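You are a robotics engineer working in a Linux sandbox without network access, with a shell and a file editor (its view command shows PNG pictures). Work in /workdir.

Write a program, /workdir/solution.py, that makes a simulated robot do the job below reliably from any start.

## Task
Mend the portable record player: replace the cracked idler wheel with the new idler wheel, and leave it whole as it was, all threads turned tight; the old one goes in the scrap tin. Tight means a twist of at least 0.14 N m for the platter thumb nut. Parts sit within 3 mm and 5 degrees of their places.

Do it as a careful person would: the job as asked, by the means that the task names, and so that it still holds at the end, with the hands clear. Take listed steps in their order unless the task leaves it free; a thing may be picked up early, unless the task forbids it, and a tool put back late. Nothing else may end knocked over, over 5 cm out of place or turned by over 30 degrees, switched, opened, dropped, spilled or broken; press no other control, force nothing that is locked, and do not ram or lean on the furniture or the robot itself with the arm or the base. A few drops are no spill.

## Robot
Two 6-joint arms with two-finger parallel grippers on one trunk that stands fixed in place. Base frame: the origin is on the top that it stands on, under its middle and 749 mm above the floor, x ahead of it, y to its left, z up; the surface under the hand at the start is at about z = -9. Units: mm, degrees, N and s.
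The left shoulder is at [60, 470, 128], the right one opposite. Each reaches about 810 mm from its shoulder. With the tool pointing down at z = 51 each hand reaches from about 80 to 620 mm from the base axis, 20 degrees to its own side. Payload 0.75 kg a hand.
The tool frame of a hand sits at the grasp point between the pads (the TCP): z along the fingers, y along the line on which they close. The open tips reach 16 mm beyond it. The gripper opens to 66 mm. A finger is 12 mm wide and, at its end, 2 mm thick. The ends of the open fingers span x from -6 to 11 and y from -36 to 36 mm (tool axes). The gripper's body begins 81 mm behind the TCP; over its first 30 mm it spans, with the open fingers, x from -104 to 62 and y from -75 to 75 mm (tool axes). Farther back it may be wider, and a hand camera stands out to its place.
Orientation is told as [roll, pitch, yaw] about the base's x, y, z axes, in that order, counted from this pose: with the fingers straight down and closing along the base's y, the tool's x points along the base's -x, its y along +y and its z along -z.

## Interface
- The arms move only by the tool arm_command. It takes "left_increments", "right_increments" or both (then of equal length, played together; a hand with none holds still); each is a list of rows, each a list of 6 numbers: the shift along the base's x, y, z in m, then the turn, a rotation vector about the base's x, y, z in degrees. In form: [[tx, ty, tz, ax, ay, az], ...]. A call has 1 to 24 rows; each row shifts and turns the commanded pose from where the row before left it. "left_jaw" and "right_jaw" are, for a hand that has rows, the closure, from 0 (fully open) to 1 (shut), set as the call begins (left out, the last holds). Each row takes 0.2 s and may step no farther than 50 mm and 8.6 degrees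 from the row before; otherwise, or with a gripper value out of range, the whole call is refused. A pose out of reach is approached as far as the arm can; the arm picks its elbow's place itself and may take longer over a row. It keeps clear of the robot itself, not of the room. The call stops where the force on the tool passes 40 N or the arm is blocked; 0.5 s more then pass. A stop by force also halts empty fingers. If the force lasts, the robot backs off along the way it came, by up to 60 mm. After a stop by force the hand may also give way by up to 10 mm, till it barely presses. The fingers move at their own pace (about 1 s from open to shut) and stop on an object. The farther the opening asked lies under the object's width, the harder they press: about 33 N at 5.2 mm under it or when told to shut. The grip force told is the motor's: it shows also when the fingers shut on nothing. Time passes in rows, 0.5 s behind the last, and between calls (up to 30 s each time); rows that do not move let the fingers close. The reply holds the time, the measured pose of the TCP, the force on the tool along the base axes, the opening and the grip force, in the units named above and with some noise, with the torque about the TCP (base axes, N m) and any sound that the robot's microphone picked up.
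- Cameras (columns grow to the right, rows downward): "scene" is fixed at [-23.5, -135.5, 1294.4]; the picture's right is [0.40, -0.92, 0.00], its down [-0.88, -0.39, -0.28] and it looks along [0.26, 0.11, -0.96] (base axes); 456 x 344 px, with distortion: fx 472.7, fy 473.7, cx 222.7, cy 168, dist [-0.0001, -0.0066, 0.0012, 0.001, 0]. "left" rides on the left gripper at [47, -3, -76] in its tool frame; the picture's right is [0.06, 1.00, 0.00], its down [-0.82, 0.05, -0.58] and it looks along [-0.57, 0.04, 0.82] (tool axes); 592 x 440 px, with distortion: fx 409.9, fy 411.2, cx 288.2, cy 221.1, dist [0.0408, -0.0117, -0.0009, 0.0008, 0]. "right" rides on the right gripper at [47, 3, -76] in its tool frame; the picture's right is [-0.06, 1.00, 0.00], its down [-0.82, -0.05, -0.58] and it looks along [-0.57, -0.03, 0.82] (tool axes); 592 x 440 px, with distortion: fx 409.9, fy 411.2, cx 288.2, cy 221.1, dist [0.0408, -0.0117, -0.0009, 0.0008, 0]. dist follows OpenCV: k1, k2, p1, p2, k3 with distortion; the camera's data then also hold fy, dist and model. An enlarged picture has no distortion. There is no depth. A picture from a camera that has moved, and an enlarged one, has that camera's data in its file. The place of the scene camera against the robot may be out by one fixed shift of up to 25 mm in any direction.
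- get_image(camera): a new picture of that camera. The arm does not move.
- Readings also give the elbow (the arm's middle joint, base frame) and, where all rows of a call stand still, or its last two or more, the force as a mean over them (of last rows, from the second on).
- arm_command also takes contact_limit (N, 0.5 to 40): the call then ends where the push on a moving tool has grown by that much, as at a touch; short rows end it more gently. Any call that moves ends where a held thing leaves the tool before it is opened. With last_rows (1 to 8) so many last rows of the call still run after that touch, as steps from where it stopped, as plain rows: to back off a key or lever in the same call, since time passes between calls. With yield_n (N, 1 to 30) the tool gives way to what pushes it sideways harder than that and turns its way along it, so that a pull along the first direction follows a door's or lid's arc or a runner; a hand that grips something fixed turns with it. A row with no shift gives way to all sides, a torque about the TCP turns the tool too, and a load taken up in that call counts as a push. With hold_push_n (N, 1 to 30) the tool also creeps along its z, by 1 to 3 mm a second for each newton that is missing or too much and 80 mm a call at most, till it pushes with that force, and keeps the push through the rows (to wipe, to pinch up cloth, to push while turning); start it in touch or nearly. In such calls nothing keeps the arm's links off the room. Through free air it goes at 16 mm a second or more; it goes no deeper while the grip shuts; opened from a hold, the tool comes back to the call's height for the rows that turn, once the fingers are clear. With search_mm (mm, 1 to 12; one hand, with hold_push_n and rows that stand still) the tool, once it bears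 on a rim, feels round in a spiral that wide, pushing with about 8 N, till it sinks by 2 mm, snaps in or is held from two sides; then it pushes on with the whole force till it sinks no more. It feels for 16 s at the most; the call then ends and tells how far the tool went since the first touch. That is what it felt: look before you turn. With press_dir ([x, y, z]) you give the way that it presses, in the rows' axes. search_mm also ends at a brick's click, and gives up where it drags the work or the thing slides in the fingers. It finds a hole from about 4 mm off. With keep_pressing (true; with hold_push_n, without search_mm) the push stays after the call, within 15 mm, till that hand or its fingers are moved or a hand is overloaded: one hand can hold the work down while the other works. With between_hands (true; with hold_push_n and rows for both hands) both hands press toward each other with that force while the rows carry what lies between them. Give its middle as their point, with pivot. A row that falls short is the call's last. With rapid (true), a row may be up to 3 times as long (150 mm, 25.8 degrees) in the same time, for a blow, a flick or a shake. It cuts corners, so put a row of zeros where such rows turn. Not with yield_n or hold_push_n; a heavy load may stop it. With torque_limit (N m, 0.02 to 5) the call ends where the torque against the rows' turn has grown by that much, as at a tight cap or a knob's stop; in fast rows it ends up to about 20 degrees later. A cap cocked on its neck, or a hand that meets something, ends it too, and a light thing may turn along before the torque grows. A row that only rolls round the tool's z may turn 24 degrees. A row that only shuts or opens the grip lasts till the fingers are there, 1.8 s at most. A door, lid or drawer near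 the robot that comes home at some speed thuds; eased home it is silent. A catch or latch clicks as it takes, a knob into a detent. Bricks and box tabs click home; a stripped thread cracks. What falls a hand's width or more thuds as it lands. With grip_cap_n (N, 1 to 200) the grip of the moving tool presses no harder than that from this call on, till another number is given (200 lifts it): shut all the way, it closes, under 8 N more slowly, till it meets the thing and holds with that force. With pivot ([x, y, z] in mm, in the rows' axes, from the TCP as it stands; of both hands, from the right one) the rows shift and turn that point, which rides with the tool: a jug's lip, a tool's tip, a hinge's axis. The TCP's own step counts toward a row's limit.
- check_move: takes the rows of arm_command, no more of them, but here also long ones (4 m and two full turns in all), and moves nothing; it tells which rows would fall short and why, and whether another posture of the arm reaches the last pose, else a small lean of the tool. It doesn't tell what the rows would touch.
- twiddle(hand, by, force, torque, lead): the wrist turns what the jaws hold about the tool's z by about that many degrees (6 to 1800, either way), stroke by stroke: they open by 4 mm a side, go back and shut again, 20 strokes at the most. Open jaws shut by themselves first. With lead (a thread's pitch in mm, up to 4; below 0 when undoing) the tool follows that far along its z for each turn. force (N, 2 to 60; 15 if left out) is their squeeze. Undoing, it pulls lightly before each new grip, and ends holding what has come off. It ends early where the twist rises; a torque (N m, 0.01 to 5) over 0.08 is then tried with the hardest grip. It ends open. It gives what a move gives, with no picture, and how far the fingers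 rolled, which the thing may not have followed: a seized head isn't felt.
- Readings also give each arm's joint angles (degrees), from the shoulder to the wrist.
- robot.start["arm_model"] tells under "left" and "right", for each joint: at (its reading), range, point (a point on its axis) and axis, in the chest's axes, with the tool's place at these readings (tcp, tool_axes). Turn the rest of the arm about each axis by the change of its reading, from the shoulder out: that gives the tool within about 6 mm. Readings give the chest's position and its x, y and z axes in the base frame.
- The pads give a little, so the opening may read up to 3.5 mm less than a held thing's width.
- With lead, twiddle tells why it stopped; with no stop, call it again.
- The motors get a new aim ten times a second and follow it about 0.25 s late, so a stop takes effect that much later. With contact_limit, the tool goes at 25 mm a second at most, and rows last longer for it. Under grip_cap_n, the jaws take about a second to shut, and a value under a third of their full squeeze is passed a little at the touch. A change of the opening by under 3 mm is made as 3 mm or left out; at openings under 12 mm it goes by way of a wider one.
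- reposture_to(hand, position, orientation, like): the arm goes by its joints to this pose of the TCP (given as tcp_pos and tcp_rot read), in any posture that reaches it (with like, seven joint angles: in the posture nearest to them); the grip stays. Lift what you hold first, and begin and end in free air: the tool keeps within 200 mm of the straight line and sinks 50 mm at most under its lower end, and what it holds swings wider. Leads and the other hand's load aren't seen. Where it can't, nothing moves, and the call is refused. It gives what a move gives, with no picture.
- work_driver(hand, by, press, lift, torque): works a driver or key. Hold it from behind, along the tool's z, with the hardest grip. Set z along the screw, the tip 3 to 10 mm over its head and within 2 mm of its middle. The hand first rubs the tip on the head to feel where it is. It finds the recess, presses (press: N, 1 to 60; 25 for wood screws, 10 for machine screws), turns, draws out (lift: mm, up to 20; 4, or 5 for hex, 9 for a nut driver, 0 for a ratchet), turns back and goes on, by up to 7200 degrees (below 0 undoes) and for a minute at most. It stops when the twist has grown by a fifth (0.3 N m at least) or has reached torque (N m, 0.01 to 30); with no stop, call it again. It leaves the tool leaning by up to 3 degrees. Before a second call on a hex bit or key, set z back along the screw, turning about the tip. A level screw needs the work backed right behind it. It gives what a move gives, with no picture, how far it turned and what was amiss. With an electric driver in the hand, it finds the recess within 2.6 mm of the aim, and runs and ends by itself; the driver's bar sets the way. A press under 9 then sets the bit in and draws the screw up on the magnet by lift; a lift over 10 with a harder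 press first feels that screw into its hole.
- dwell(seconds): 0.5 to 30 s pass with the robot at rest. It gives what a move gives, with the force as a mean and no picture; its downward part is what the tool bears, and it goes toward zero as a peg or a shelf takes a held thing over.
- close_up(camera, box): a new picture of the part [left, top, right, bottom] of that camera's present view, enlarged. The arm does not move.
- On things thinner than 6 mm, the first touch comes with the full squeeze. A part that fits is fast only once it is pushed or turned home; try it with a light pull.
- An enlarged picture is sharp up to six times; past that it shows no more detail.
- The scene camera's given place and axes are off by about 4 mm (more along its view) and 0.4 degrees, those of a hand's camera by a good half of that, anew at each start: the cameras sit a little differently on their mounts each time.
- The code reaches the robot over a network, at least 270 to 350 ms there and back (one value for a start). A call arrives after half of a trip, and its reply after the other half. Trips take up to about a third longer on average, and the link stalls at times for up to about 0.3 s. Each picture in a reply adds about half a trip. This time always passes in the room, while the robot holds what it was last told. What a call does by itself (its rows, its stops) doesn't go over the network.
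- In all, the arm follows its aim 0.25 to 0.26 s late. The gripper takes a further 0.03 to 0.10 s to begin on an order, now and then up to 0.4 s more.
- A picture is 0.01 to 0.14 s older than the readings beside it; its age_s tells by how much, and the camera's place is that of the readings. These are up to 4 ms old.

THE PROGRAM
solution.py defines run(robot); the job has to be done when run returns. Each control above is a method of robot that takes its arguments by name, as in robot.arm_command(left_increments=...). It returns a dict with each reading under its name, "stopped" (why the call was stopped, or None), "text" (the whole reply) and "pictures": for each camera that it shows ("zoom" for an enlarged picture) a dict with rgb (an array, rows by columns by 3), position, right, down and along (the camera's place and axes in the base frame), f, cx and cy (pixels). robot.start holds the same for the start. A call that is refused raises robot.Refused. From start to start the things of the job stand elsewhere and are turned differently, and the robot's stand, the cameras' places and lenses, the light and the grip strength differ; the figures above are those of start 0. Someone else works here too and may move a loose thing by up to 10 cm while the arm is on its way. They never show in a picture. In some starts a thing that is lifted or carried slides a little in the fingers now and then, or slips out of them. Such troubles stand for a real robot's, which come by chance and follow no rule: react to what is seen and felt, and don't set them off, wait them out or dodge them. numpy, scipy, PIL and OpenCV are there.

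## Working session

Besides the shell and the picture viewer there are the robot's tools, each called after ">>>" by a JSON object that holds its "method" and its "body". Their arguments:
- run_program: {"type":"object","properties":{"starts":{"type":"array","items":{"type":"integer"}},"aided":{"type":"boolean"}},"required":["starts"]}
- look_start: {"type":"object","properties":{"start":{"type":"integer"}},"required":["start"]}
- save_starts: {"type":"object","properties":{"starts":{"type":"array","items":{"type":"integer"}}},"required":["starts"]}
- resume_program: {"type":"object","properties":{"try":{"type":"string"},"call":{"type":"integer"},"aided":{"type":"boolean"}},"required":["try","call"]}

Start 0 reads:
t: 0.0
left_tcp_pos: [332.7, 122.2, 263.8]
left_tcp_rot: [0.6, 0.5, -0.1]
left_ft_force: [0.2, -0.5, 0.3]
left_ft_torque: [0.01, -0.01, -0.02]
left_opening: 66.0
left_grip_force: 0.0
left_joint angles: [51.9, 18.8, 0.0, 57.6, 0.0, 104.4, 51.8]
left_elbow: [154.0, 350.0, 392.9]
right_tcp_pos: [275.1, -91.9, 298.3]
right_tcp_rot: [-0.6, 0.4, 0.0]
right_ft_force: [1.1, -0.2, -0.4]
right_ft_torque: [-0.01, -0.01, -0.02]
right_opening: 66.0
right_grip_force: 0.1
right_joint angles: [60.3, 19.8, 0.0, 49.1, 0.1, 111.8, 60.3]
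right_elbow: [138.0, -332.9, 389.8]
chest position: [0.1, -0.0, 128.0]
chest axes: [[1.0, -0.0002, 0.0], [0.0002, 1.0, 0.0], [0.0, 0.0, 1.0]]
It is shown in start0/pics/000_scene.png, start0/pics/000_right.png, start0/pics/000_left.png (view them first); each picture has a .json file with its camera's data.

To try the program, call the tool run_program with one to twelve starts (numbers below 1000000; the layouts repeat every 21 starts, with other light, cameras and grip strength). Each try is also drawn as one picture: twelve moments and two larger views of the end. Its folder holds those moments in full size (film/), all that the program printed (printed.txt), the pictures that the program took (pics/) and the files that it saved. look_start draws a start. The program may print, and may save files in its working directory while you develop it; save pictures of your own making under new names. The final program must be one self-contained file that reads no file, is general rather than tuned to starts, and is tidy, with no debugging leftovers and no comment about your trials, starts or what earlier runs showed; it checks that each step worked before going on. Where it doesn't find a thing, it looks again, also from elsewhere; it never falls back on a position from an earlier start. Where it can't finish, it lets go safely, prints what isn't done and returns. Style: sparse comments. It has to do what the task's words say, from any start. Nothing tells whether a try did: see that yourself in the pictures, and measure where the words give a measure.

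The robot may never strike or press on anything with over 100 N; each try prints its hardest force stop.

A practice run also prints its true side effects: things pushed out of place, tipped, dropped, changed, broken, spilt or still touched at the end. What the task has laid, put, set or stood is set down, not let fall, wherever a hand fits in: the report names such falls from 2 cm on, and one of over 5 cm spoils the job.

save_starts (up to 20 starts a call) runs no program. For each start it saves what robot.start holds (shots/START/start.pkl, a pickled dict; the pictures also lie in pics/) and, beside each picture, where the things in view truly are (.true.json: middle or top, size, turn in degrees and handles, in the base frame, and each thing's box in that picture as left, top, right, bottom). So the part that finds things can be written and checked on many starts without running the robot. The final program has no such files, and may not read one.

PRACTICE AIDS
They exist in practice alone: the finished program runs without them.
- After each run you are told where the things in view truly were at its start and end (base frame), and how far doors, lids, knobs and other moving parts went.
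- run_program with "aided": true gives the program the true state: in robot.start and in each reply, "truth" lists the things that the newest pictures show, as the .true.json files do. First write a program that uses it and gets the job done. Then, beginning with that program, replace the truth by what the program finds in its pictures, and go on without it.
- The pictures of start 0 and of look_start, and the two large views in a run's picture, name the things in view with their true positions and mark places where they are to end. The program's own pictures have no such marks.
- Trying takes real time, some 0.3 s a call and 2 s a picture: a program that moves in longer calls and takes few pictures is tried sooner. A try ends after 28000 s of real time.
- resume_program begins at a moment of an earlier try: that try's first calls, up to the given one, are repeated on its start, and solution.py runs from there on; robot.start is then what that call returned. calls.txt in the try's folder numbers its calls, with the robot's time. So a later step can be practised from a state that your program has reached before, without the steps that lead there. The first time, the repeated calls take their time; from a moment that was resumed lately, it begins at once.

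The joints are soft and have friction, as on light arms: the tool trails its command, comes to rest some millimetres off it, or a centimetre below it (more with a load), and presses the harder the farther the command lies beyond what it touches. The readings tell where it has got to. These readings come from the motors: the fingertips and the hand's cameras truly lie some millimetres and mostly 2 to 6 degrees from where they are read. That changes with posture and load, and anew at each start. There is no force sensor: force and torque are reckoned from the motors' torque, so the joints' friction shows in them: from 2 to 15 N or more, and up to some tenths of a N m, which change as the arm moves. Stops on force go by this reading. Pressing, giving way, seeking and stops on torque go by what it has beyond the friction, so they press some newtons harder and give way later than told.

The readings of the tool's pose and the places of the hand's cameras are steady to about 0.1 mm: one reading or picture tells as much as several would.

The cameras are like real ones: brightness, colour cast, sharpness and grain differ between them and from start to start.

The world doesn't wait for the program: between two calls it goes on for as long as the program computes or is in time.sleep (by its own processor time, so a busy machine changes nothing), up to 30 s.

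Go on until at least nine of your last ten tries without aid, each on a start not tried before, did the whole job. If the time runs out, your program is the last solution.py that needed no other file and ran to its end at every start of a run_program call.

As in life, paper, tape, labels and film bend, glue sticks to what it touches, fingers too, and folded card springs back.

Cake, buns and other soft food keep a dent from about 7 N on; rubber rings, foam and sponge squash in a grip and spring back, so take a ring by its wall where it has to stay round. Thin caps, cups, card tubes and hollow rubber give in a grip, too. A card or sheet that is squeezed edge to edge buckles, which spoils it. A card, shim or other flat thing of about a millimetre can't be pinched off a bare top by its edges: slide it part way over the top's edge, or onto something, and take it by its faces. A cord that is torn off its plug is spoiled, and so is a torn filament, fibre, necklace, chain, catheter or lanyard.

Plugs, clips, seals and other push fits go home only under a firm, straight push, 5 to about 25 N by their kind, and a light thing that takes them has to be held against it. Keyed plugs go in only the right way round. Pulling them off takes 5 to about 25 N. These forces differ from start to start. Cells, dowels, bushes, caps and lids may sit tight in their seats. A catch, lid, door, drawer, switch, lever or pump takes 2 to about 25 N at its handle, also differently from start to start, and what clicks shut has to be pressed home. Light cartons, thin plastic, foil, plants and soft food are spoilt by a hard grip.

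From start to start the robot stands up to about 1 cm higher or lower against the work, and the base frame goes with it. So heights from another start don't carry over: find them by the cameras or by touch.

```bash
cd /workdir; ls -laR . | head -50; cat start0/pics/*.json; nproc; python3 -V; python3 -c "import cv2; print(cv2.__version__)"
```

```text
.:
total 16
drwxr-xr-x  4 agent agent 4096 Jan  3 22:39 .
drwxr-xr-x 22 root  root  4096 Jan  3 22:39 ..
drwxr-xr-x  2 agent agent 4096 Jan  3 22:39 pics
drwxr-xr-x  3 agent agent 4096 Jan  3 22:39 start0

./pics:
total 8
drwxr-xr-x 2 agent agent 4096 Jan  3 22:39 .
drwxr-xr-x 4 agent agent 4096 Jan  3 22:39 ..

./start0:
total 12
drwxr-xr-x 3 agent agent 4096 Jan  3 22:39 .
drwxr-xr-x 4 agent agent 4096 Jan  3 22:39 ..
drwxr-xr-x 2 agent agent 4096 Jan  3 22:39 pics

./start0/pics:
total 952
drwxr-xr-x 2 agent agent   4096 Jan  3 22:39 .
drwxr-xr-x 3 agent agent   4096 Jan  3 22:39 ..
-rw-r--r-- 1 agent agent    273 Jan  1  1970 000_left.json
-rw-r--r-- 1 agent agent 365449 Jan  1  1970 000_left.png
-rw-r--r-- 1 agent agent    275 Jan  1  1970 000_right.json
-rw-r--r-- 1 agent agent 345432 Jan  1  1970 000_right.png
-rw-r--r-- 1 agent agent    274 Jan  1  1970 000_scene.json
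-rw-r--r-- 1 agent agent 237170 Jan  1  1970 000_scene.png
{"position": [286.9, 118.1, 339.8], "right": [-0.0594, 0.9982, 0.0111], "down": [0.8212, 0.0426, 0.569], "along": [0.5675, 0.0429, -0.8223], "f": 409.9, "cx": 288.2, "cy": 221.1, "fy": 411.2, "dist": [0.0408, -0.0117, -0.0009, 0.0008, 0], "model": "radial", "age_s": 0.038}{"position": [228.6, -88.0, 375.0], "right": [0.0584, 0.9982, -0.0123], "down": [0.8205, -0.041, 0.5702], "along": [0.5687, -0.0434, -0.8214], "f": 409.9, "cx": 288.2, "cy": 221.1, "fy": 411.2, "dist": [0.0408, -0.0117, -0.0009, 0.0008, 0], "model": "radial", "age_s": 0.014}{"position": [-23.5, -135.5, 1294.4], "right": [0.4025, -0.9154, 0.0], "down": [-0.8778, -0.386, -0.2837], "along": [0.2597, 0.1142, -0.9589], "f": 472.7, "cx": 222.7, "cy": 168.0, "fy": 473.7, "dist": [-0.0001, -0.0066, 0.0012, 0.001, 0], "model": "radial", "age_s": 0.063}2
Python 3.13.15
4.12.0
```

View /workdir/start0/pics/000_scene.png

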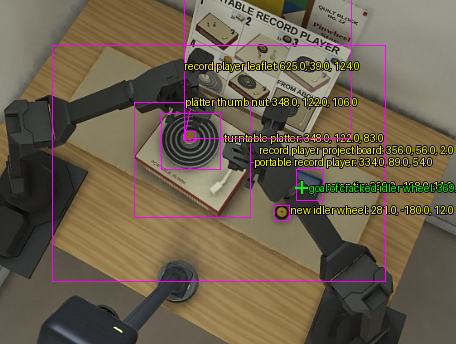

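View /workdir/start0/pics/000_right.png

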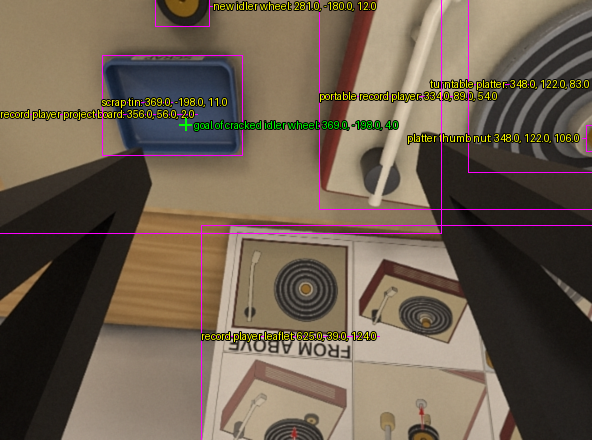

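View /workdir/start0/pics/000_left.png

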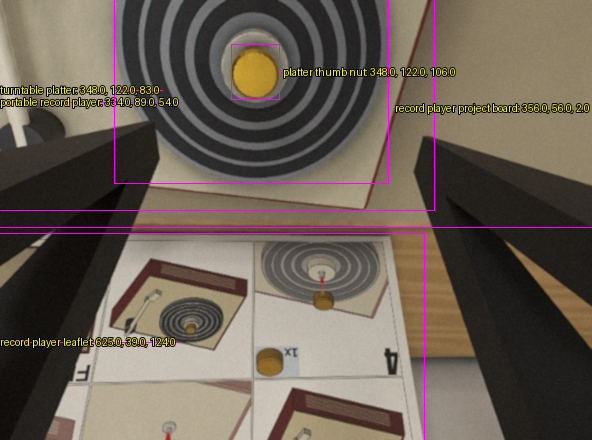

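>>> {"method": "save_starts", "body": {"starts": [0,1,2,3,4,5,6,7,8,9,10,11,12,13,14,15,16,17,18,19]}}

```text
shots/0: start.pkl, pics/000_scene.true.json, pics/000_right.true.json, pics/000_left.true.json
shots/1: start.pkl, pics/000_scene.true.json, pics/000_right.true.json, pics/000_left.true.json
shots/2: start.pkl, pics/000_scene.true.json, pics/000_right.true.json, pics/000_left.true.json
shots/3: start.pkl, pics/000_scene.true.json, pics/000_right.true.json, pics/000_left.true.json
shots/4: start.pkl, pics/000_scene.true.json, pics/000_right.true.json, pics/000_left.true.json
shots/5: start.pkl, pics/000_scene.true.json, pics/000_right.true.json, pics/000_left.true.json
shots/6: start.pkl, pics/000_scene.true.json, pics/000_right.true.json, pics/000_left.true.json
shots/7: start.pkl, pics/000_scene.true.json, pics/000_right.true.json, pics/000_left.true.json
shots/8: start.pkl, pics/000_scene.true.json, pics/000_right.true.json, pics/000_left.true.json
shots/9: start.pkl, pics/000_scene.true.json, pics/000_right.true.json, pics/000_left.true.json
shots/10: start.pkl, pics/000_scene.true.json, pics/000_right.true.json, pics/000_left.true.json
shots/11: start.pkl, pics/000_scene.true.json, pics/000_right.true.json, pics/000_left.true.json
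shots/12: start.pkl, pics/000_scene.true.json, pics/000_right.true.json, pics/000_left.true.json
shots/13: start.pkl, pics/000_scene.true.json, pics/000_right.true.json, pics/000_left.true.json
shots/14: start.pkl, pics/000_scene.true.json, pics/000_right.true.json, pics/000_left.true.json
shots/15: start.pkl, pics/000_scene.true.json, pics/000_right.true.json, pics/000_left.true.json
shots/16: start.pkl, pics/000_scene.true.json, pics/000_right.true.json, pics/000_left.true.json
shots/17: start.pkl, pics/000_scene.true.json, pics/000_right.true.json, pics/000_left.true.json
shots/18: start.pkl, pics/000_scene.true.json, pics/000_right.true.json, pics/000_left.true.json
shots/19: start.pkl, pics/000_scene.true.json, pics/000_right.true.json, pics/000_left.true.json
```

>>> {"method": "look_start", "body": {"start": 1}}

```text
t: 0.0
left_tcp_pos: [288.6, 35.3, 271.4]
left_tcp_rot: [0.7, 0.3, 0.0]
left_ft_force: [-0.9, 1.2, -0.5]
left_ft_torque: [0.02, 0.0, 0.01]
left_opening: 66.1
left_grip_force: 0.0
left_joint angles: [62.2, 37.1, 0.0, 25.0, 0.0, 118.6, 62.2]
left_elbow: [166.0, 268.0, 331.0]
right_tcp_pos: [333.8, -252.2, 272.5]
right_tcp_rot: [-0.5, 0.5, 0.0]
right_ft_force: [-0.6, -0.2, 0.3]
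right_ft_torque: [0.03, -0.02, 0.01]
right_opening: 66.1
right_grip_force: 0.0
right_joint angles: [38.5, -0.7, 0.0, 82.4, -0.1, 99.1, 38.5]
right_elbow: [104.1, -434.9, 429.2]
chest position: [-0.0, -0.1, 128.0]
chest axes: [[1.0, -0.0002, 0.0], [0.0002, 1.0, 0.0], [0.0, 0.0, 1.0]]
pictures: runs/002_start1/pics/000_scene.png, runs/002_start1/pics/000_right.png, runs/002_start1/pics/000_left.png
```

```bash
cd /workdir; ls shots/0 shots/0/pics; cat shots/0/pics/000_scene.true.json; echo; cat shots/0/pics/000_left.true.json; python3 -c "
import pickle
d=pickle.load(open('shots/0/start.pkl','rb'))
for k,v in d.items():
    if k=='pictures':
        for c,p in v.items(): print(c,{kk:(vv if kk!='rgb' else vv.shape) for kk,vv in p.items()})
    else: print(k,v)
"
```

```text
shots/0:
pics
start.pkl

shots/0/pics:
000_left.json
000_left.png
000_left.true.json
000_right.json
000_right.png
000_right.true.json
000_scene.json
000_scene.png
000_scene.true.json
{"time_s": 0.0, "things": [{"name": "portable record player", "centre": [334.0, 89.0, 54.0], "size": [280.0, 230.0, 108.0], "yaw": -100.0, "tilt": 0, "foot_top_z": [0.0, 108.0], "box": [134, 102, 250, 217]}, {"name": "new idler wheel", "centre": [281.0, -180.0, 12.0], "size": [40.0, 40.0, 8.0], "yaw": -95.0, "tilt": 0, "foot_top_z": [8.0, 16.0], "box": [274, 205, 289, 220]}, {"name": "turntable platter", "centre": [348.0, 122.0, 83.0], "size": [160.0, 160.0, 30.0], "yaw": -100.0, "tilt": 0, "foot_top_z": [68.0, 98.0], "box": [161, 113, 220, 169]}, {"name": "platter thumb nut", "centre": [348.0, 122.0, 106.0], "size": [26.0, 26.0, 14.0], "yaw": -100.0, "tilt": 0, "foot_top_z": [99.0, 113.0], "box": [185, 131, 195, 141]}, {"name": "phono scrap", "top": [369.0, -198.0, 4.0], "size": [104.0, 79.0], "yaw": -89.0}, {"name": "record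 player project board", "centre": [356.0, 56.0, 2.0], "size": [920.0, 320.0, 22.0], "yaw": -94.0, "tilt": 0, "foot_top_z": [-9.0, 13.0], "box": [52, 45, 385, 281]}, {"name": "scrap tin", "centre": [369.0, -198.0, 11.0], "size": [110.0, 85.0, 22.0], "yaw": -89.0, "tilt": 0, "foot_top_z": [0.0, 22.0], "box": [296, 169, 323, 200]}, {"name": "record player leaflet", "centre": [625.0, 39.0, 124.0], "size": [420.0, 193.0, 265.0], "yaw": -94.0, "tilt": 0, "foot_top_z": [-9.0, 257.0], "box": [184, -11, 351, 138]}]}
{"time_s": 0.0, "things": [{"name": "portable record player", "centre": [334.0, 89.0, 54.0], "size": [280.0, 230.0, 108.0], "yaw": -100.0, "tilt": 0, "foot_top_z": [0.0, 108.0], "box": [-19, -10, 434, 210]}, {"name": "new idler wheel", "centre": [281.0, -180.0, 12.0], "size": [40.0, 40.0, 8.0], "yaw": -95.0, "tilt": 0, "foot_top_z": [8.0, 16.0]}, {"name": "turntable platter", "centre": [348.0, 122.0, 83.0], "size": [160.0, 160.0, 30.0], "yaw": -100.0, "tilt": 0, "foot_top_z": [68.0, 98.0], "box": [114, -8, 388, 183]}, {"name": "platter thumb nut", "centre": [348.0, 122.0, 106.0], "size": [26.0, 26.0, 14.0], "yaw": -100.0, "tilt": 0, "foot_top_z": [99.0, 113.0], "box": [231, 44, 279, 99]}, {"name": "phono scrap", "top": [369.0, -198.0, 4.0], "size": [104.0, 79.0], "yaw": -89.0}, {"name": "record player project board", "centre": [356.0, 56.0, 2.0], "size": [920.0, 320.0, 22.0], "yaw": -94.0, "tilt": 0, "foot_top_z": [-9.0, 13.0], "box": [-19, -11, 596, 227]}, {"name": "scrap tin", "centre": [369.0, -198.0, 11.0], "size": [110.0, 85.0, 22.0], "yaw": -89.0, "tilt": 0, "foot_top_z": [0.0, 22.0]}, {"name": "record player leaflet", "centre": [625.0, 39.0, 124.0], "size": [420.0, 193.0, 265.0], "yaw": -94.0, "tilt": 0, "foot_top_z": [-9.0, 257.0], "box": [-18, 233, 424, 451]}]}stopped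 None
text t: 0.0
left_tcp_pos: [332.7, 122.2, 263.8]
left_tcp_rot: [0.6, 0.5, -0.1]
left_ft_force: [0.2, -0.5, 0.3]
left_ft_torque: [0.01, -0.01, -0.02]
left_opening: 66.0
left_grip_force: 0.0
left_joint angles: [51.9, 18.8, 0.0, 57.6, 0.0, 104.4, 51.8]
left_elbow: [154.0, 350.0, 392.9]
right_tcp_pos: [275.1, -91.9, 298.3]
right_tcp_rot: [-0.6, 0.4, 0.0]
right_ft_force: [1.1, -0.2, -0.4]
right_ft_torque: [-0.01, -0.01, -0.02]
right_opening: 66.0
right_grip_force: 0.1
right_joint angles: [60.3, 19.8, 0.0, 49.1, 0.1, 111.8, 60.3]
right_elbow: [138.0, -332.9, 389.8]
chest position: [0.1, -0.0, 128.0]
chest axes: [[1.0, -0.0002, 0.0], [0.0002, 1.0, 0.0], [0.0, 0.0, 1.0]]
t 0.0
left_tcp_pos [332.7, 122.2, 263.8]
left_tcp_rot [0.6, 0.5, -0.1]
left_ft_force [0.2, -0.5, 0.3]
left_ft_torque [0.01, -0.01, -0.02]
left_opening 66.0
left_grip_force 0.0
left_joint angles [51.9, 18.8, 0.0, 57.6, 0.0, 104.4, 51.8]
left_elbow [154.0, 350.0, 392.9]
right_tcp_pos [275.1, -91.9, 298.3]
right_tcp_rot [-0.6, 0.4, 0.0]
right_ft_force [1.1, -0.2, -0.4]
right_ft_torque [-0.01, -0.01, -0.02]
right_opening 66.0
right_grip_force 0.1
right_joint angles [60.3, 19.8, 0.0, 49.1, 0.1, 111.8, 60.3]
right_elbow [138.0, -332.9, 389.8]
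chest position [0.1, -0.0, 128.0]
chest axes [[1.0, -0.0002, 0.0], [0.0002, 1.0, 0.0], [0.0, 0.0, 1.0]]
scene {'position': array([ -23.5, -135.5, 1294.4]), 'right': array([ 0.4025, -0.9154,  0.    ]), 'down': array([-0.8778, -0.386 , -0.2837]), 'along': array([ 0.2597,  0.1142, -0.9589]), 'f': 472.7, 'cx': 222.7, 'cy': 168.0, 'fy': 473.7, 'dist': array([-0.0001, -0.0066,  0.0012,  0.001 ,  0.    ]), 'model': 'radial', 'age_s': 0.063, 'rgb': (344, 456, 3)}
right {'position': array([228.6, -88. , 375. ]), 'right': array([ 0.0584,  0.9982, -0.0123]), 'down': array([ 0.8205, -0.041 ,  0.5702]), 'along': array([ 0.5687, -0.0434, -0.8214]), 'f': 409.9, 'cx': 288.2, 'cy': 221.1, 'fy': 411.2, 'dist': array([ 0.0408, -0.0117, -0.0009,  0.0008,  0.    ]), 'model': 'radial', 'age_s': 0.014, 'rgb': (440, 592, 3)}
left {'position': array([286.9, 118.1, 339.8]), 'right': array([-0.0594,  0.9982,  0.0111]), 'down': array([0.8212, 0.0426, 0.569 ]), 'along': array([ 0.5675,  0.0429, -0.8223]), 'f': 409.9, 'cx': 288.2, 'cy': 221.1, 'fy': 411.2, 'dist': array([ 0.0408, -0.0117, -0.0009,  0.0008,  0.    ]), 'model': 'radial', 'age_s': 0.038, 'rgb': (440, 592, 3)}
arm_model {'left': {'at': [51.89, 18.79, 0.0, 57.59, 0.0, 104.44, 51.79], 'range': [[-175.0, 175.0], [-104.0, 70.0], [0.0, 0.0], [2.0, 178.0], [-175.0, 175.0], [-105.0, 126.0], [-175.0, 175.0]], 'point': [[60.0, 470.0, -48.0], [60.0, 470.0, 0.0], [60.0, 470.0, 0.0], [154.4, 349.6, 264.9], [274.4, 196.7, 311.9], [334.4, 120.2, 335.5], [333.5, 121.4, 230.8]], 'axis': [[0.0, 0.0, -1.0], [0.7868, 0.6172, 0.0], [0.0, 0.0, 0.0], [0.7868, 0.6172, 0.0], [-0.5998, 0.7647, -0.2354], [0.7868, 0.6172, 0.0], [0.0088, -0.0113, 0.9999]], 'slides': [False, False, False, False, False, False, False], 'tcp': [332.7, 122.4, 135.8], 'tool_axes': [[-1.0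, 0.0008, 0.008], [0.0009, 0.9999, 0.0113], [-0.008, 0.0113, -0.9999]]}, 'right': {'at': [60.35, 19.79, 0.0, 49.15, 0.07, 111.83, 60.29], 'range': [[-175.0, 175.0], [-104.0, 70.0], [0.0, 0.0], [2.0, 178.0], [-175.0, 175.0], [-105.0, 126.0], [-175.0, 175.0]], 'point': [[60.0, -470.0, -48.0], [60.0, -470.0, 0.0], [60.0, -470.0, 0.0], [138.0, -333.0, 262.2], [230.3, -170.9, 334.1], [276.4, -89.8, 370.0], [275.7, -90.9, 265.3]], 'axis': [[0.0, 0.0, 1.0], [-0.8691, 0.4947, 0.0], [0.0, 0.0, 0.0], [-0.8691, 0.4947, 0.0], [0.4616, 0.811, 0.3595], [-0.8693, 0.4943, 0.0012], [-0.0076, -0.011, -0.9999]], 'slides': [False, False, False, False, False, False, False], 'tcp': [275.0, -92.0, 170.3], 'tool_axes': [[-1.0, -0.0007, 0.0068], [-0.0007, 0.9999, -0.011], [-0.0068, -0.011, -0.9999]]}}
```

```bash
cd /workdir; python3 -c "
import pickle,cv2,numpy as np
ims=[]
for s in range(20):
    d=pickle.load(open(f'shots/{s}/start.pkl','rb'))
    im=np.array(d['pictures']['scene']['rgb'])[:,:,::-1].copy()
    print(s,im.shape,d['pictures']['scene']['position'],d['pictures']['left']['rgb'].shape)
    im=cv2.resize(im,(456,344))
    cv2.putText(im,str(s),(5,20),0,0.7,(0,255,255),2)
    ims.append(im)
cv2.imwrite('pics/all_a.png',np.vstack([np.hstack(ims[i*4:i*4+4]) for i in range(3)]))
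cv2.imwrite('pics/all_b.png',np.vstack([np.hstack(ims[i*4:i*4+4]) for i in range(3,5)]))
"
```

```text
0 (344, 456, 3) [ -23.5 -135.5 1294.4] (440, 592, 3)
1 (344, 456, 3) [ -22.3 -708.  1132.4] (440, 592, 3)
2 (344, 456, 3) [ 101.3 -114.1  986.4] (440, 592, 3)
3 (344, 456, 3) [143.4 379.3 872.5] (440, 592, 3)
4 (344, 456, 3) [ 149.3 -121.9  964.8] (440, 592, 3)
5 (344, 456, 3) [-485.8 -979.  1177.6] (440, 592, 3)
6 (344, 456, 3) [-197.8 -763.3  939.4] (440, 592, 3)
7 (344, 456, 3) [-403.1 -673.3  895.8] (440, 592, 3)
8 (344, 456, 3) [182.3 339.8 867.5] (440, 592, 3)
9 (344, 456, 3) [ -24.8   20.4 1057.8] (440, 592, 3)
10 (344, 456, 3) [  63.6 -186.8  984.4] (440, 592, 3)
11 (344, 456, 3) [129.3 -68.3 991.8] (440, 592, 3)
12 (344, 456, 3) [ -73.4 -876.3  897.6] (440, 592, 3)
13 (344, 456, 3) [  88.7 -752.7  617.2] (440, 592, 3)
14 (344, 456, 3) [-223.4 -474.1  621.4] (440, 592, 3)
15 (344, 456, 3) [161.1 -94.4 972.7] (440, 592, 3)
16 (344, 456, 3) [ 51.  545.9 787.2] (440, 592, 3)
17 (344, 456, 3) [-107.1 -285.7 1285. ] (440, 592, 3)
18 (344, 456, 3) [  78.  -127.3  938.9] (440, 592, 3)
19 (344, 456, 3) [  91.9 -111.  1059.9] (440, 592, 3)
```

View /workdir/pics/all_a.png

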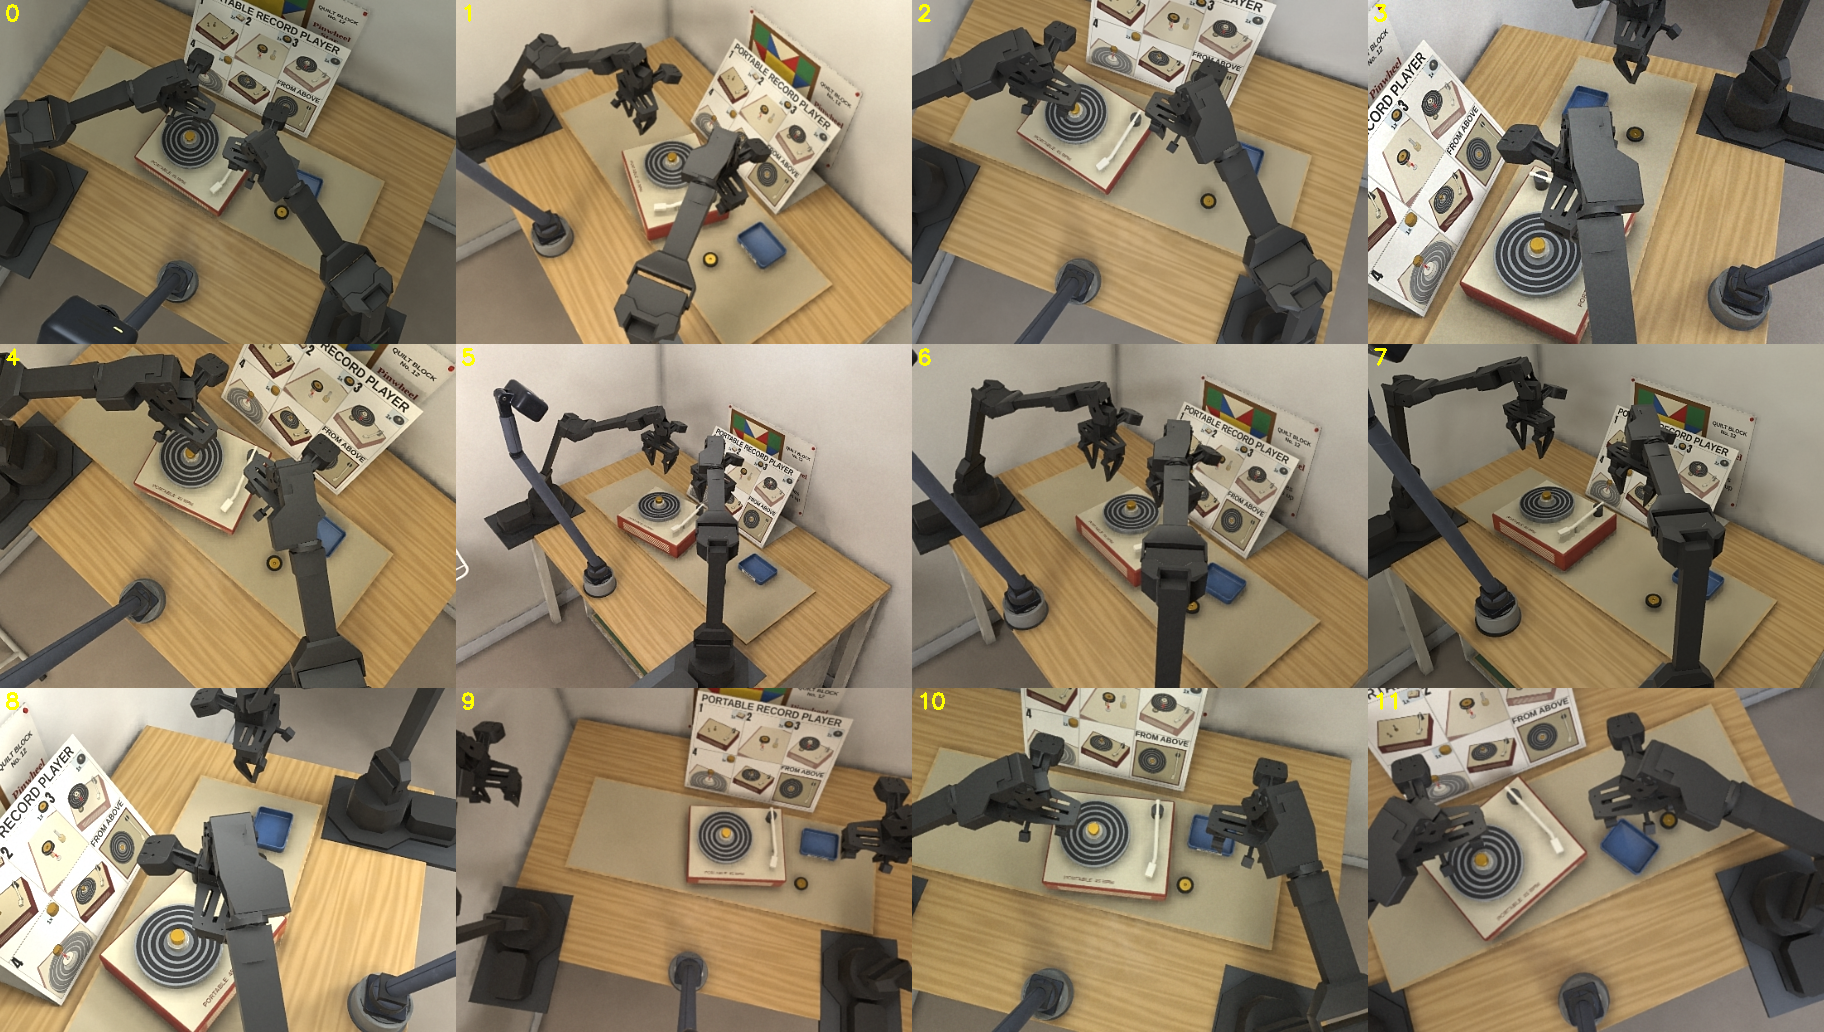

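View /workdir/pics/all_b.png

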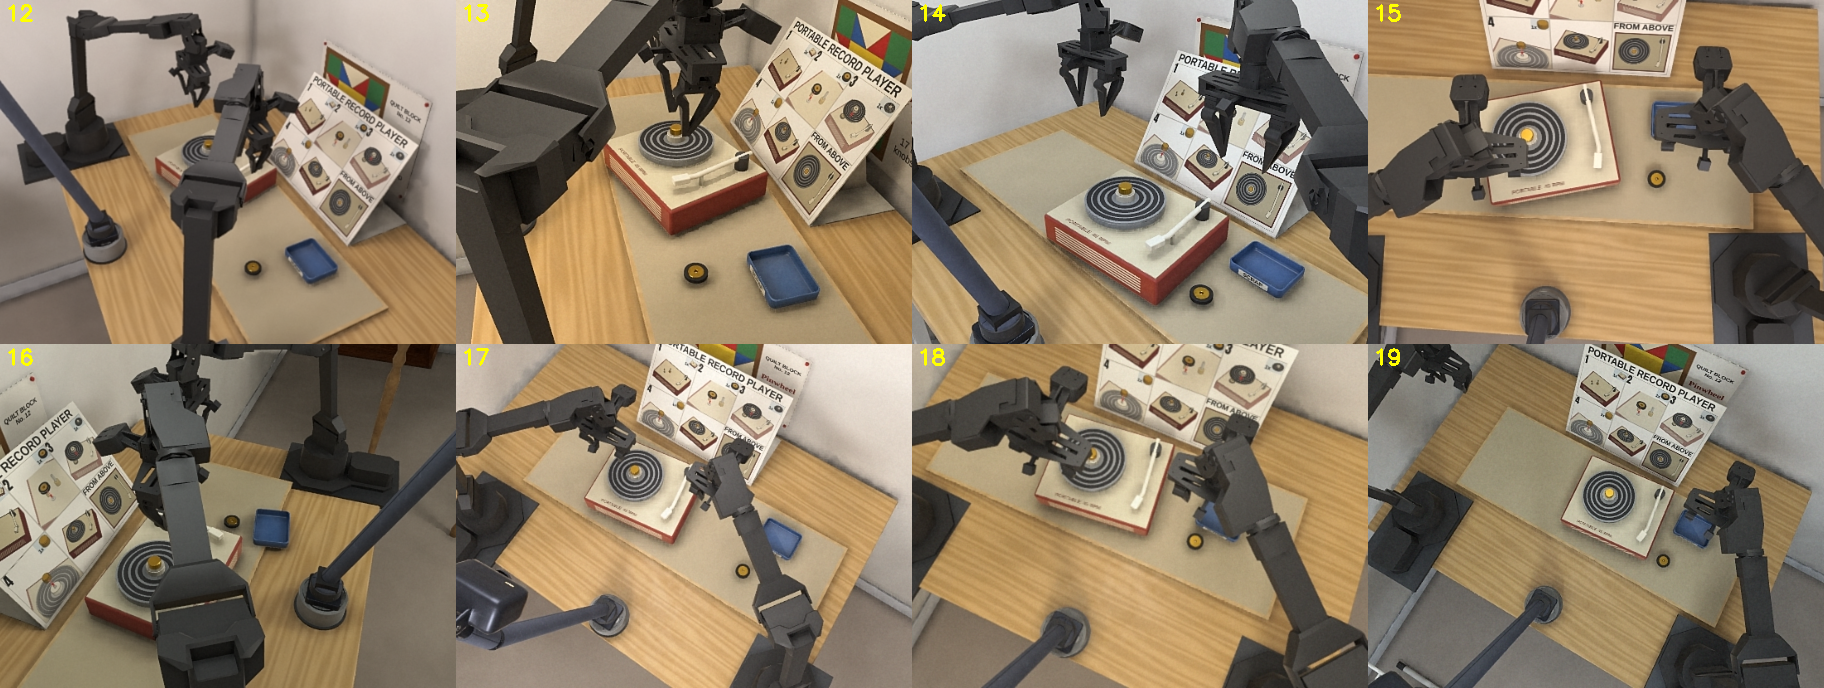

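```bash
cd /workdir; python3 -c "
import json,pickle
for s in range(20):
    d=json.load(open(f'shots/{s}/pics/000_scene.true.json'))
    st=pickle.load(open(f'shots/{s}/start.pkl','rb'))
    print('---',s,st['left_tcp_pos'],st['right_tcp_pos'],st['pictures']['left']['f'], st['arm_model']['left']['point'][1])
    for t in d['things']:
        if 'centre' in t: print('   ',t['name'][:22].ljust(22),t['centre'],t['size'],t['yaw'],t['foot_top_z'])
"
```

```text
--- 0 [332.7, 122.2, 263.8] [275.1, -91.9, 298.3] 409.9 [60.0, 470.0, 0.0]
    portable record player [334.0, 89.0, 54.0] [280.0, 230.0, 108.0] -100.0 [0.0, 108.0]
    new idler wheel        [281.0, -180.0, 12.0] [40.0, 40.0, 8.0] -95.0 [8.0, 16.0]
    turntable platter      [348.0, 122.0, 83.0] [160.0, 160.0, 30.0] -100.0 [68.0, 98.0]
    platter thumb nut      [348.0, 122.0, 106.0] [26.0, 26.0, 14.0] -100.0 [99.0, 113.0]
    record player project  [356.0, 56.0, 2.0] [920.0, 320.0, 22.0] -94.0 [-9.0, 13.0]
    scrap tin              [369.0, -198.0, 11.0] [110.0, 85.0, 22.0] -89.0 [0.0, 22.0]
    record player leaflet  [625.0, 39.0, 124.0] [420.0, 193.0, 265.0] -94.0 [-9.0, 257.0]
--- 1 [288.6, 35.3, 271.4] [333.8, -252.2, 272.5] 409.9 [60.0, 470.0, 0.0]
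    portable record player [355.0, -26.0, 62.0] [280.0, 230.0, 108.0] -102.0 [8.0, 116.0]
    new idler wheel        [328.0, -267.0, 20.0] [40.0, 40.0, 8.0] -87.0 [16.0, 24.0]
    turntable platter      [370.0, 7.0, 91.0] [160.0, 160.0, 30.0] -102.0 [76.0, 106.0]
    platter thumb nut      [370.0, 7.0, 114.0] [26.0, 26.0, 14.0] -102.0 [107.0, 121.0]
    record player project  [371.0, -23.0, 10.0] [920.0, 320.0, 22.0] -86.0 [-1.0, 21.0]
    scrap tin              [466.0, -297.0, 19.0] [110.0, 85.0, 22.0] -86.0 [8.0, 30.0]
    record player leaflet  [645.0, -17.0, 132.0] [420.0, 193.0, 265.0] -86.0 [-1.0, 265.0]
--- 2 [314.9, 163.0, 264.5] [341.1, -95.2, 264.5] 409.9 [60.0, 470.0, 0.0]
    portable record player [361.0, 131.0, 55.0] [280.0, 230.0, 108.0] -101.0 [1.0, 109.0]
    new idler wheel        [306.0, -227.0, 13.0] [40.0, 40.0, 8.0] -90.0 [9.0, 17.0]
    turntable platter      [376.0, 164.0, 84.0] [160.0, 160.0, 30.0] -101.0 [69.0, 99.0]
    platter thumb nut      [376.0, 164.0, 107.0] [26.0, 26.0, 14.0] -101.0 [100.0, 114.0]
    record player project  [362.0, 14.0, 3.0] [920.0, 320.0, 22.0] -89.0 [-8.0, 14.0]
    scrap tin              [442.0, -265.0, 12.0] [110.0, 85.0, 22.0] -89.0 [1.0, 23.0]
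    record player leaflet  [653.0, 20.0, 125.0] [420.0, 193.0, 265.0] -88.0 [-8.0, 257.0]
--- 3 [278.8, 83.0, 271.4] [287.3, -208.2, 311.9] 409.9 [60.0, 470.0, 0.0]
    portable record player [350.0, 43.0, 62.0] [280.0, 230.0, 108.0] -93.0 [8.0, 116.0]
    new idler wheel        [296.0, -293.0, 20.0] [40.0, 40.0, 8.0] -90.0 [16.0, 24.0]
    turntable platter      [361.0, 77.0, 91.0] [160.0, 160.0, 30.0] -93.0 [76.0, 106.0]
    platter thumb nut      [361.0, 77.0, 114.0] [26.0, 26.0, 14.0] -93.0 [107.0, 121.0]
    record player project  [349.0, -52.0, 10.0] [920.0, 320.0, 22.0] -88.0 [-1.0, 21.0]
    scrap tin              [432.0, -329.0, 19.0] [110.0, 85.0, 22.0] -88.0 [8.0, 30.0]
    record player leaflet  [634.0, 32.0, 132.0] [420.0, 193.0, 265.0] -87.0 [-1.0, 265.0]
--- 4 [328.1, 135.4, 266.2] [340.1, -99.6, 264.3] 409.9 [60.0, 470.0, 0.0]
    portable record player [342.0, 110.0, 57.0] [280.0, 230.0, 108.0] -74.0 [3.0, 111.0]
    new idler wheel        [289.0, -181.0, 15.0] [40.0, 40.0, 8.0] -89.0 [11.0, 19.0]
    turntable platter      [340.0, 145.0, 86.0] [160.0, 160.0, 30.0] -74.0 [70.0, 101.0]
    platter thumb nut      [340.0, 145.0, 108.0] [26.0, 26.0, 14.0] -74.0 [101.0, 115.0]
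    record player project  [342.0, 61.0, 5.0] [920.0, 320.0, 22.0] -88.0 [-6.0, 16.0]
    scrap tin              [425.0, -217.0, 14.0] [110.0, 85.0, 22.0] -88.0 [3.0, 25.0]
    record player leaflet  [636.0, 20.0, 126.0] [420.0, 193.0, 265.0] -90.0 [-6.0, 259.0]
--- 5 [340.3, 102.3, 269.1] [306.5, -178.4, 294.0] 409.9 [60.0, 470.0, 0.0]
    portable record player [342.0, 78.0, 60.0] [280.0, 230.0, 108.0] -77.0 [6.0, 114.0]
    new idler wheel        [299.0, -257.0, 18.0] [40.0, 40.0, 8.0] -92.0 [14.0, 22.0]
    turntable platter      [342.0, 114.0, 89.0] [160.0, 160.0, 30.0] -77.0 [74.0, 104.0]
    platter thumb nut      [342.0, 114.0, 112.0] [26.0, 26.0, 14.0] -77.0 [105.0, 119.0]
    record player project  [363.0, -18.0, 8.0] [920.0, 320.0, 22.0] -91.0 [-3.0, 19.0]
    scrap tin              [433.0, -299.0, 17.0] [110.0, 85.0, 22.0] -91.0 [6.0, 28.0]
    record player leaflet  [633.0, -22.0, 129.0] [420.0, 193.0, 265.0] -91.0 [-3.0, 262.0]
--- 6 [281.7, 72.3, 270.2] [322.1, -148.2, 270.1] 409.9 [60.0, 470.0, 0.0]
    portable record player [364.0, 41.0, 61.0] [280.0, 230.0, 108.0] -87.0 [7.0, 115.0]
    new idler wheel        [332.0, -235.0, 19.0] [40.0, 40.0, 8.0] -87.0 [15.0, 23.0]
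    turntable platter      [370.0, 76.0, 90.0] [160.0, 160.0, 30.0] -87.0 [75.0, 105.0]
    platter thumb nut      [370.0, 76.0, 113.0] [26.0, 26.0, 14.0] -87.0 [106.0, 120.0]
    record player project  [376.0, 8.0, 9.0] [920.0, 320.0, 22.0] -86.0 [-2.0, 20.0]
    scrap tin              [441.0, -219.0, 18.0] [110.0, 85.0, 22.0] 104.0 [7.0, 29.0]
    record player leaflet  [651.0, 31.0, 131.0] [420.0, 193.0, 265.0] -86.0 [-2.0, 264.0]
--- 7 [256.0, 137.3, 308.9] [319.5, -153.8, 265.9] 409.9 [60.0, 470.0, 0.0]
    portable record player [314.0, 133.0, 56.0] [280.0, 230.0, 108.0] -86.0 [2.0, 110.0]
    new idler wheel        [284.0, -248.0, 14.0] [40.0, 40.0, 8.0] -91.0 [10.0, 18.0]
    turntable platter      [320.0, 169.0, 85.0] [160.0, 160.0, 30.0] -86.0 [70.0, 100.0]
    platter thumb nut      [320.0, 169.0, 108.0] [26.0, 26.0, 14.0] -86.0 [101.0, 115.0]
    record player project  [342.0, -7.0, 4.0] [920.0, 320.0, 22.0] -89.0 [-7.0, 15.0]
    scrap tin              [420.0, -286.0, 13.0] [110.0, 85.0, 22.0] -89.0 [2.0, 24.0]
    record player leaflet  [612.0, -4.0, 126.0] [420.0, 193.0, 265.0] -89.0 [-7.0, 259.0]
--- 8 [286.6, 46.6, 270.0] [314.6, -276.3, 271.3] 409.9 [60.0, 470.0, 0.0]
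    portable record player [354.0, -10.0, 61.0] [280.0, 230.0, 108.0] -112.0 [7.0, 115.0]
    new idler wheel        [291.0, -245.0, 19.0] [40.0, 40.0, 8.0] -94.0 [15.0, 23.0]
    turntable platter      [374.0, 20.0, 90.0] [160.0, 160.0, 30.0] -112.0 [74.0, 105.0]
    platter thumb nut      [374.0, 20.0, 112.0] [26.0, 26.0, 14.0] -112.0 [105.0, 119.0]
    scrap tin              [283.0, -340.0, 18.0] [110.0, 85.0, 22.0] -91.0 [7.0, 29.0]
    record player project  [362.0, -8.0, 9.0] [920.0, 320.0, 22.0] -93.0 [-2.0, 20.0]
    record player leaflet  [642.0, -51.0, 130.0] [420.0, 193.0, 265.0] -94.0 [-2.0, 263.0]
--- 9 [300.6, 470.3, 325.3] [268.8, -321.3, 351.7] 409.9 [60.0, 470.0, 0.0]
    portable record player [373.0, -91.0, 63.0] [280.0, 230.0, 108.0] -84.0 [9.0, 117.0]
    new idler wheel        [289.0, -297.0, 21.0] [40.0, 40.0, 8.0] -96.0 [17.0, 25.0]
    turntable platter      [378.0, -56.0, 92.0] [160.0, 160.0, 30.0] -84.0 [77.0, 107.0]
    platter thumb nut      [378.0, -56.0, 115.0] [26.0, 26.0, 14.0] -84.0 [108.0, 122.0]
    scrap tin              [420.0, -348.0, 20.0] [110.0, 85.0, 22.0] -95.0 [9.0, 31.0]
    record player project  [369.0, -63.0, 11.0] [920.0, 320.0, 22.0] -95.0 [0.0, 22.0]
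--- 10 [285.1, 54.3, 270.1] [336.0, -295.7, 271.2] 409.9 [60.0, 470.0, 0.0]
    portable record player [356.0, -40.0, 61.0] [280.0, 230.0, 108.0] -81.0 [7.0, 115.0]
    new idler wheel        [314.0, -231.0, 19.0] [40.0, 40.0, 8.0] -89.0 [15.0, 23.0]
    turntable platter      [358.0, -4.0, 90.0] [160.0, 160.0, 30.0] -81.0 [75.0, 105.0]
    platter thumb nut      [358.0, -4.0, 113.0] [26.0, 26.0, 14.0] -81.0 [106.0, 120.0]
    record player project  [365.0, 11.0, 9.0] [920.0, 320.0, 22.0] -88.0 [-2.0, 20.0]
    scrap tin              [451.0, -266.0, 18.0] [110.0, 85.0, 22.0] -88.0 [7.0, 29.0]
    record player leaflet  [641.0, 43.0, 131.0] [420.0, 193.0, 265.0] -88.0 [-2.0, 263.0]
--- 11 [332.9, 122.5, 263.7] [299.7, -189.8, 265.2] 409.9 [60.0, 470.0, 0.0]
    portable record player [338.0, 71.0, 55.0] [280.0, 230.0, 108.0] -66.0 [1.0, 109.0]
    new idler wheel        [311.0, -300.0, 13.0] [40.0, 40.0, 8.0] -85.0 [9.0, 17.0]
    turntable platter      [331.0, 106.0, 84.0] [160.0, 160.0, 30.0] -66.0 [69.0, 99.0]
    platter thumb nut      [331.0, 106.0, 107.0] [26.0, 26.0, 14.0] -66.0 [100.0, 114.0]
    scrap tin              [281.0, -196.0, 12.0] [110.0, 85.0, 22.0] 34.0 [1.0, 23.0]
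    record player project  [345.0, -55.0, 3.0] [920.0, 320.0, 22.0] -84.0 [-8.0, 14.0]
    record player leaflet  [620.0, 38.0, 124.0] [420.0, 193.0, 265.0] -85.0 [-8.0, 257.0]
--- 12 [312.7, 167.4, 269.7] [323.3, -145.1, 269.4] 409.9 [60.0, 470.0, 0.0]
    portable record player [359.0, 123.0, 60.0] [280.0, 230.0, 108.0] -73.0 [6.0, 114.0]
    new idler wheel        [299.0, -232.0, 18.0] [40.0, 40.0, 8.0] -90.0 [14.0, 22.0]
    turntable platter      [356.0, 159.0, 89.0] [160.0, 160.0, 30.0] -73.0 [73.0, 104.0]
    platter thumb nut      [356.0, 159.0, 111.0] [26.0, 26.0, 14.0] -73.0 [104.0, 118.0]
    scrap tin              [434.0, -269.0, 17.0] [110.0, 85.0, 22.0] -89.0 [6.0, 28.0]
    record player project  [354.0, 9.0, 8.0] [920.0, 320.0, 22.0] -89.0 [-3.0, 19.0]
    record player leaflet  [648.0, -46.0, 129.0] [420.0, 193.0, 265.0] -90.0 [-3.0, 262.0]
--- 13 [340.4, 100.0, 267.4] [278.4, -218.9, 306.2] 409.9 [60.0, 470.0, 0.0]
    portable record player [359.0, 21.0, 58.0] [280.0, 230.0, 108.0] -75.0 [4.0, 112.0]
    new idler wheel        [297.0, -245.0, 16.0] [40.0, 40.0, 8.0] -94.0 [12.0, 20.0]
    turntable platter      [358.0, 57.0, 87.0] [160.0, 160.0, 30.0] -75.0 [72.0, 102.0]
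    platter thumb nut      [358.0, 57.0, 110.0] [26.0, 26.0, 14.0] -75.0 [103.0, 117.0]
    record player project  [369.0, -8.0, 6.0] [920.0, 320.0, 22.0] -93.0 [-5.0, 17.0]
    scrap tin              [430.0, -291.0, 15.0] [110.0, 85.0, 22.0] -93.0 [4.0, 26.0]
    record player leaflet  [651.0, 24.0, 128.0] [420.0, 193.0, 265.0] -92.0 [-5.0, 261.0]
--- 14 [323.3, 146.9, 269.0] [305.0, -181.1, 293.1] 409.9 [60.0, 470.0, 0.0]
    portable record player [323.0, 36.0, 59.0] [280.0, 230.0, 108.0] -87.0 [5.0, 113.0]
    new idler wheel        [285.0, -150.0, 17.0] [40.0, 40.0, 8.0] -94.0 [13.0, 21.0]
    turntable platter      [329.0, 71.0, 88.0] [160.0, 160.0, 30.0] -87.0 [73.0, 103.0]
    platter thumb nut      [329.0, 71.0, 111.0] [26.0, 26.0, 14.0] -87.0 [104.0, 118.0]
    record player project  [358.0, 86.0, 7.0] [920.0, 320.0, 22.0] -93.0 [-4.0, 18.0]
    scrap tin              [418.0, -197.0, 16.0] [110.0, 85.0, 22.0] -93.0 [5.0, 27.0]
    record player leaflet  [635.0, 46.0, 129.0] [420.0, 193.0, 265.0] -94.0 [-4.0, 262.0]
--- 15 [281.5, 72.5, 271.1] [318.8, -271.3, 271.4] 409.9 [60.0, 470.0, 0.0]
    portable record player [365.0, -7.0, 61.0] [280.0, 230.0, 108.0] -80.0 [7.0, 115.0]
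    new idler wheel        [287.0, -247.0, 19.0] [40.0, 40.0, 8.0] -94.0 [15.0, 23.0]
    turntable platter      [367.0, 29.0, 90.0] [160.0, 160.0, 30.0] -80.0 [75.0, 105.0]
    platter thumb nut      [367.0, 29.0, 113.0] [26.0, 26.0, 14.0] -80.0 [106.0, 120.0]
    scrap tin              [420.0, -295.0, 18.0] [110.0, 85.0, 22.0] -93.0 [7.0, 29.0]
    record player project  [360.0, -11.0, 9.0] [920.0, 320.0, 22.0] -93.0 [-2.0, 20.0]
    record player leaflet  [639.0, -84.0, 131.0] [420.0, 193.0, 265.0] -93.0 [-2.0, 264.0]
--- 16 [274.4, 96.2, 291.2] [326.3, -138.4, 268.7] 409.9 [60.0, 470.0, 0.0]
    portable record player [324.0, 41.0, 59.0] [280.0, 230.0, 108.0] -96.0 [5.0, 113.0]
    new idler wheel        [244.0, -170.0, 17.0] [40.0, 40.0, 8.0] -96.0 [13.0, 21.0]
    turntable platter      [335.0, 75.0, 88.0] [160.0, 160.0, 30.0] -96.0 [73.0, 103.0]
    platter thumb nut      [335.0, 75.0, 111.0] [26.0, 26.0, 14.0] -96.0 [104.0, 118.0]
    record player project  [322.0, 65.0, 7.0] [920.0, 320.0, 22.0] -94.0 [-4.0, 18.0]
    scrap tin              [145.0, -178.0, 16.0] [110.0, 85.0, 22.0] 99.0 [5.0, 27.0]
    record player leaflet  [607.0, 6.0, 129.0] [420.0, 193.0, 265.0] -93.0 [-4.0, 262.0]
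--- 17 [313.1, 166.6, 269.9] [327.8, -135.4, 268.7] 409.9 [60.0, 470.0, 0.0]
    portable record player [357.0, 104.0, 60.0] [280.0, 230.0, 108.0] -84.0 [6.0, 114.0]
    new idler wheel        [289.0, -250.0, 18.0] [40.0, 40.0, 8.0] -92.0 [14.0, 22.0]
    turntable platter      [361.0, 140.0, 88.0] [160.0, 160.0, 30.0] -84.0 [73.0, 104.0]
    platter thumb nut      [361.0, 140.0, 111.0] [26.0, 26.0, 14.0] -84.0 [104.0, 118.0]
    record player project  [354.0, -11.0, 8.0] [920.0, 320.0, 22.0] -91.0 [-3.0, 19.0]
    scrap tin              [424.0, -293.0, 17.0] [110.0, 85.0, 22.0] -91.0 [6.0, 28.0]
    record player leaflet  [643.0, 59.0, 129.0] [420.0, 193.0, 265.0] -92.0 [-3.0, 262.0]
--- 18 [265.8, 117.5, 300.8] [316.1, -159.9, 272.3] 409.9 [60.0, 470.0, 0.0]
    portable record player [371.0, 82.0, 63.0] [280.0, 230.0, 108.0] -82.0 [9.0, 117.0]
    new idler wheel        [315.0, -181.0, 21.0] [40.0, 40.0, 8.0] -89.0 [17.0, 25.0]
    turntable platter      [374.0, 118.0, 92.0] [160.0, 160.0, 30.0] -82.0 [77.0, 107.0]
    platter thumb nut      [374.0, 118.0, 115.0] [26.0, 26.0, 14.0] -82.0 [108.0, 122.0]
    scrap tin              [397.0, -216.0, 20.0] [110.0, 85.0, 22.0] -92.0 [9.0, 31.0]
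    record player project  [367.0, 61.0, 11.0] [920.0, 320.0, 22.0] -88.0 [0.0, 22.0]
    record player leaflet  [646.0, 4.0, 133.0] [420.0, 193.0, 265.0] -88.0 [0.0, 265.0]
--- 19 [395.9, 469.8, 258.6] [363.4, -271.0, 263.6] 409.9 [60.0, 470.0, 0.0]
    portable record player [361.0, -56.0, 54.0] [280.0, 230.0, 108.0] -86.0 [0.0, 108.0]
    new idler wheel        [284.0, -254.0, 12.0] [40.0, 40.0, 8.0] -92.0 [8.0, 16.0]
    turntable platter      [367.0, -21.0, 82.0] [160.0, 160.0, 30.0] -86.0 [67.0, 98.0]
    platter thumb nut      [367.0, -21.0, 105.0] [26.0, 26.0, 14.0] -86.0 [98.0, 112.0]
    scrap tin              [419.0, -295.0, 11.0] [110.0, 85.0, 22.0] -90.0 [0.0, 22.0]
    record player project  [346.0, -14.0, 2.0] [920.0, 320.0, 22.0] -90.0 [-9.0, 13.0]
    record player leaflet  [621.0, 15.0, 123.0] [420.0, 193.0, 265.0] -90.0 [-9.0, 256.0]
```

```bash
cd /workdir; cat > solution.py <<'E'
def run(robot):
    r=robot.close_up(camera="scene", box=[270,10,456,230]); print(r['text'])
    r=robot.close_up(camera="scene", box=[295,35,375,105])
    r=robot.close_up(camera="scene", box=[325,60,405,125])
    r=robot.close_up(camera="scene", box=[365,80,445,145])
    r=robot.close_up(camera="scene", box=[272,80,352,150])
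    r=robot.close_up(camera="scene", box=[205,245,275,300])
    r=robot.close_up(camera="scene", box=[180,110,262,175])
    r=robot.close_up(camera="scene", box=[285,240,370,315])
    print({k:v for k,v in r['pictures']['zoom'].items() if k!='rgb'}, r['pictures']['zoom']['rgb'].shape)
    print(r.keys())
    print(robot.start.get('truth'))
    r=robot.arm_command(left_increments=[[0,0,0.01,0,0,0]]*2)
    print(r['text']); print(r.keys(), r['pictures'].keys())
    print([a for a in dir(robot) if not a.startswith('_')])
E
```

```text
(no output)
```

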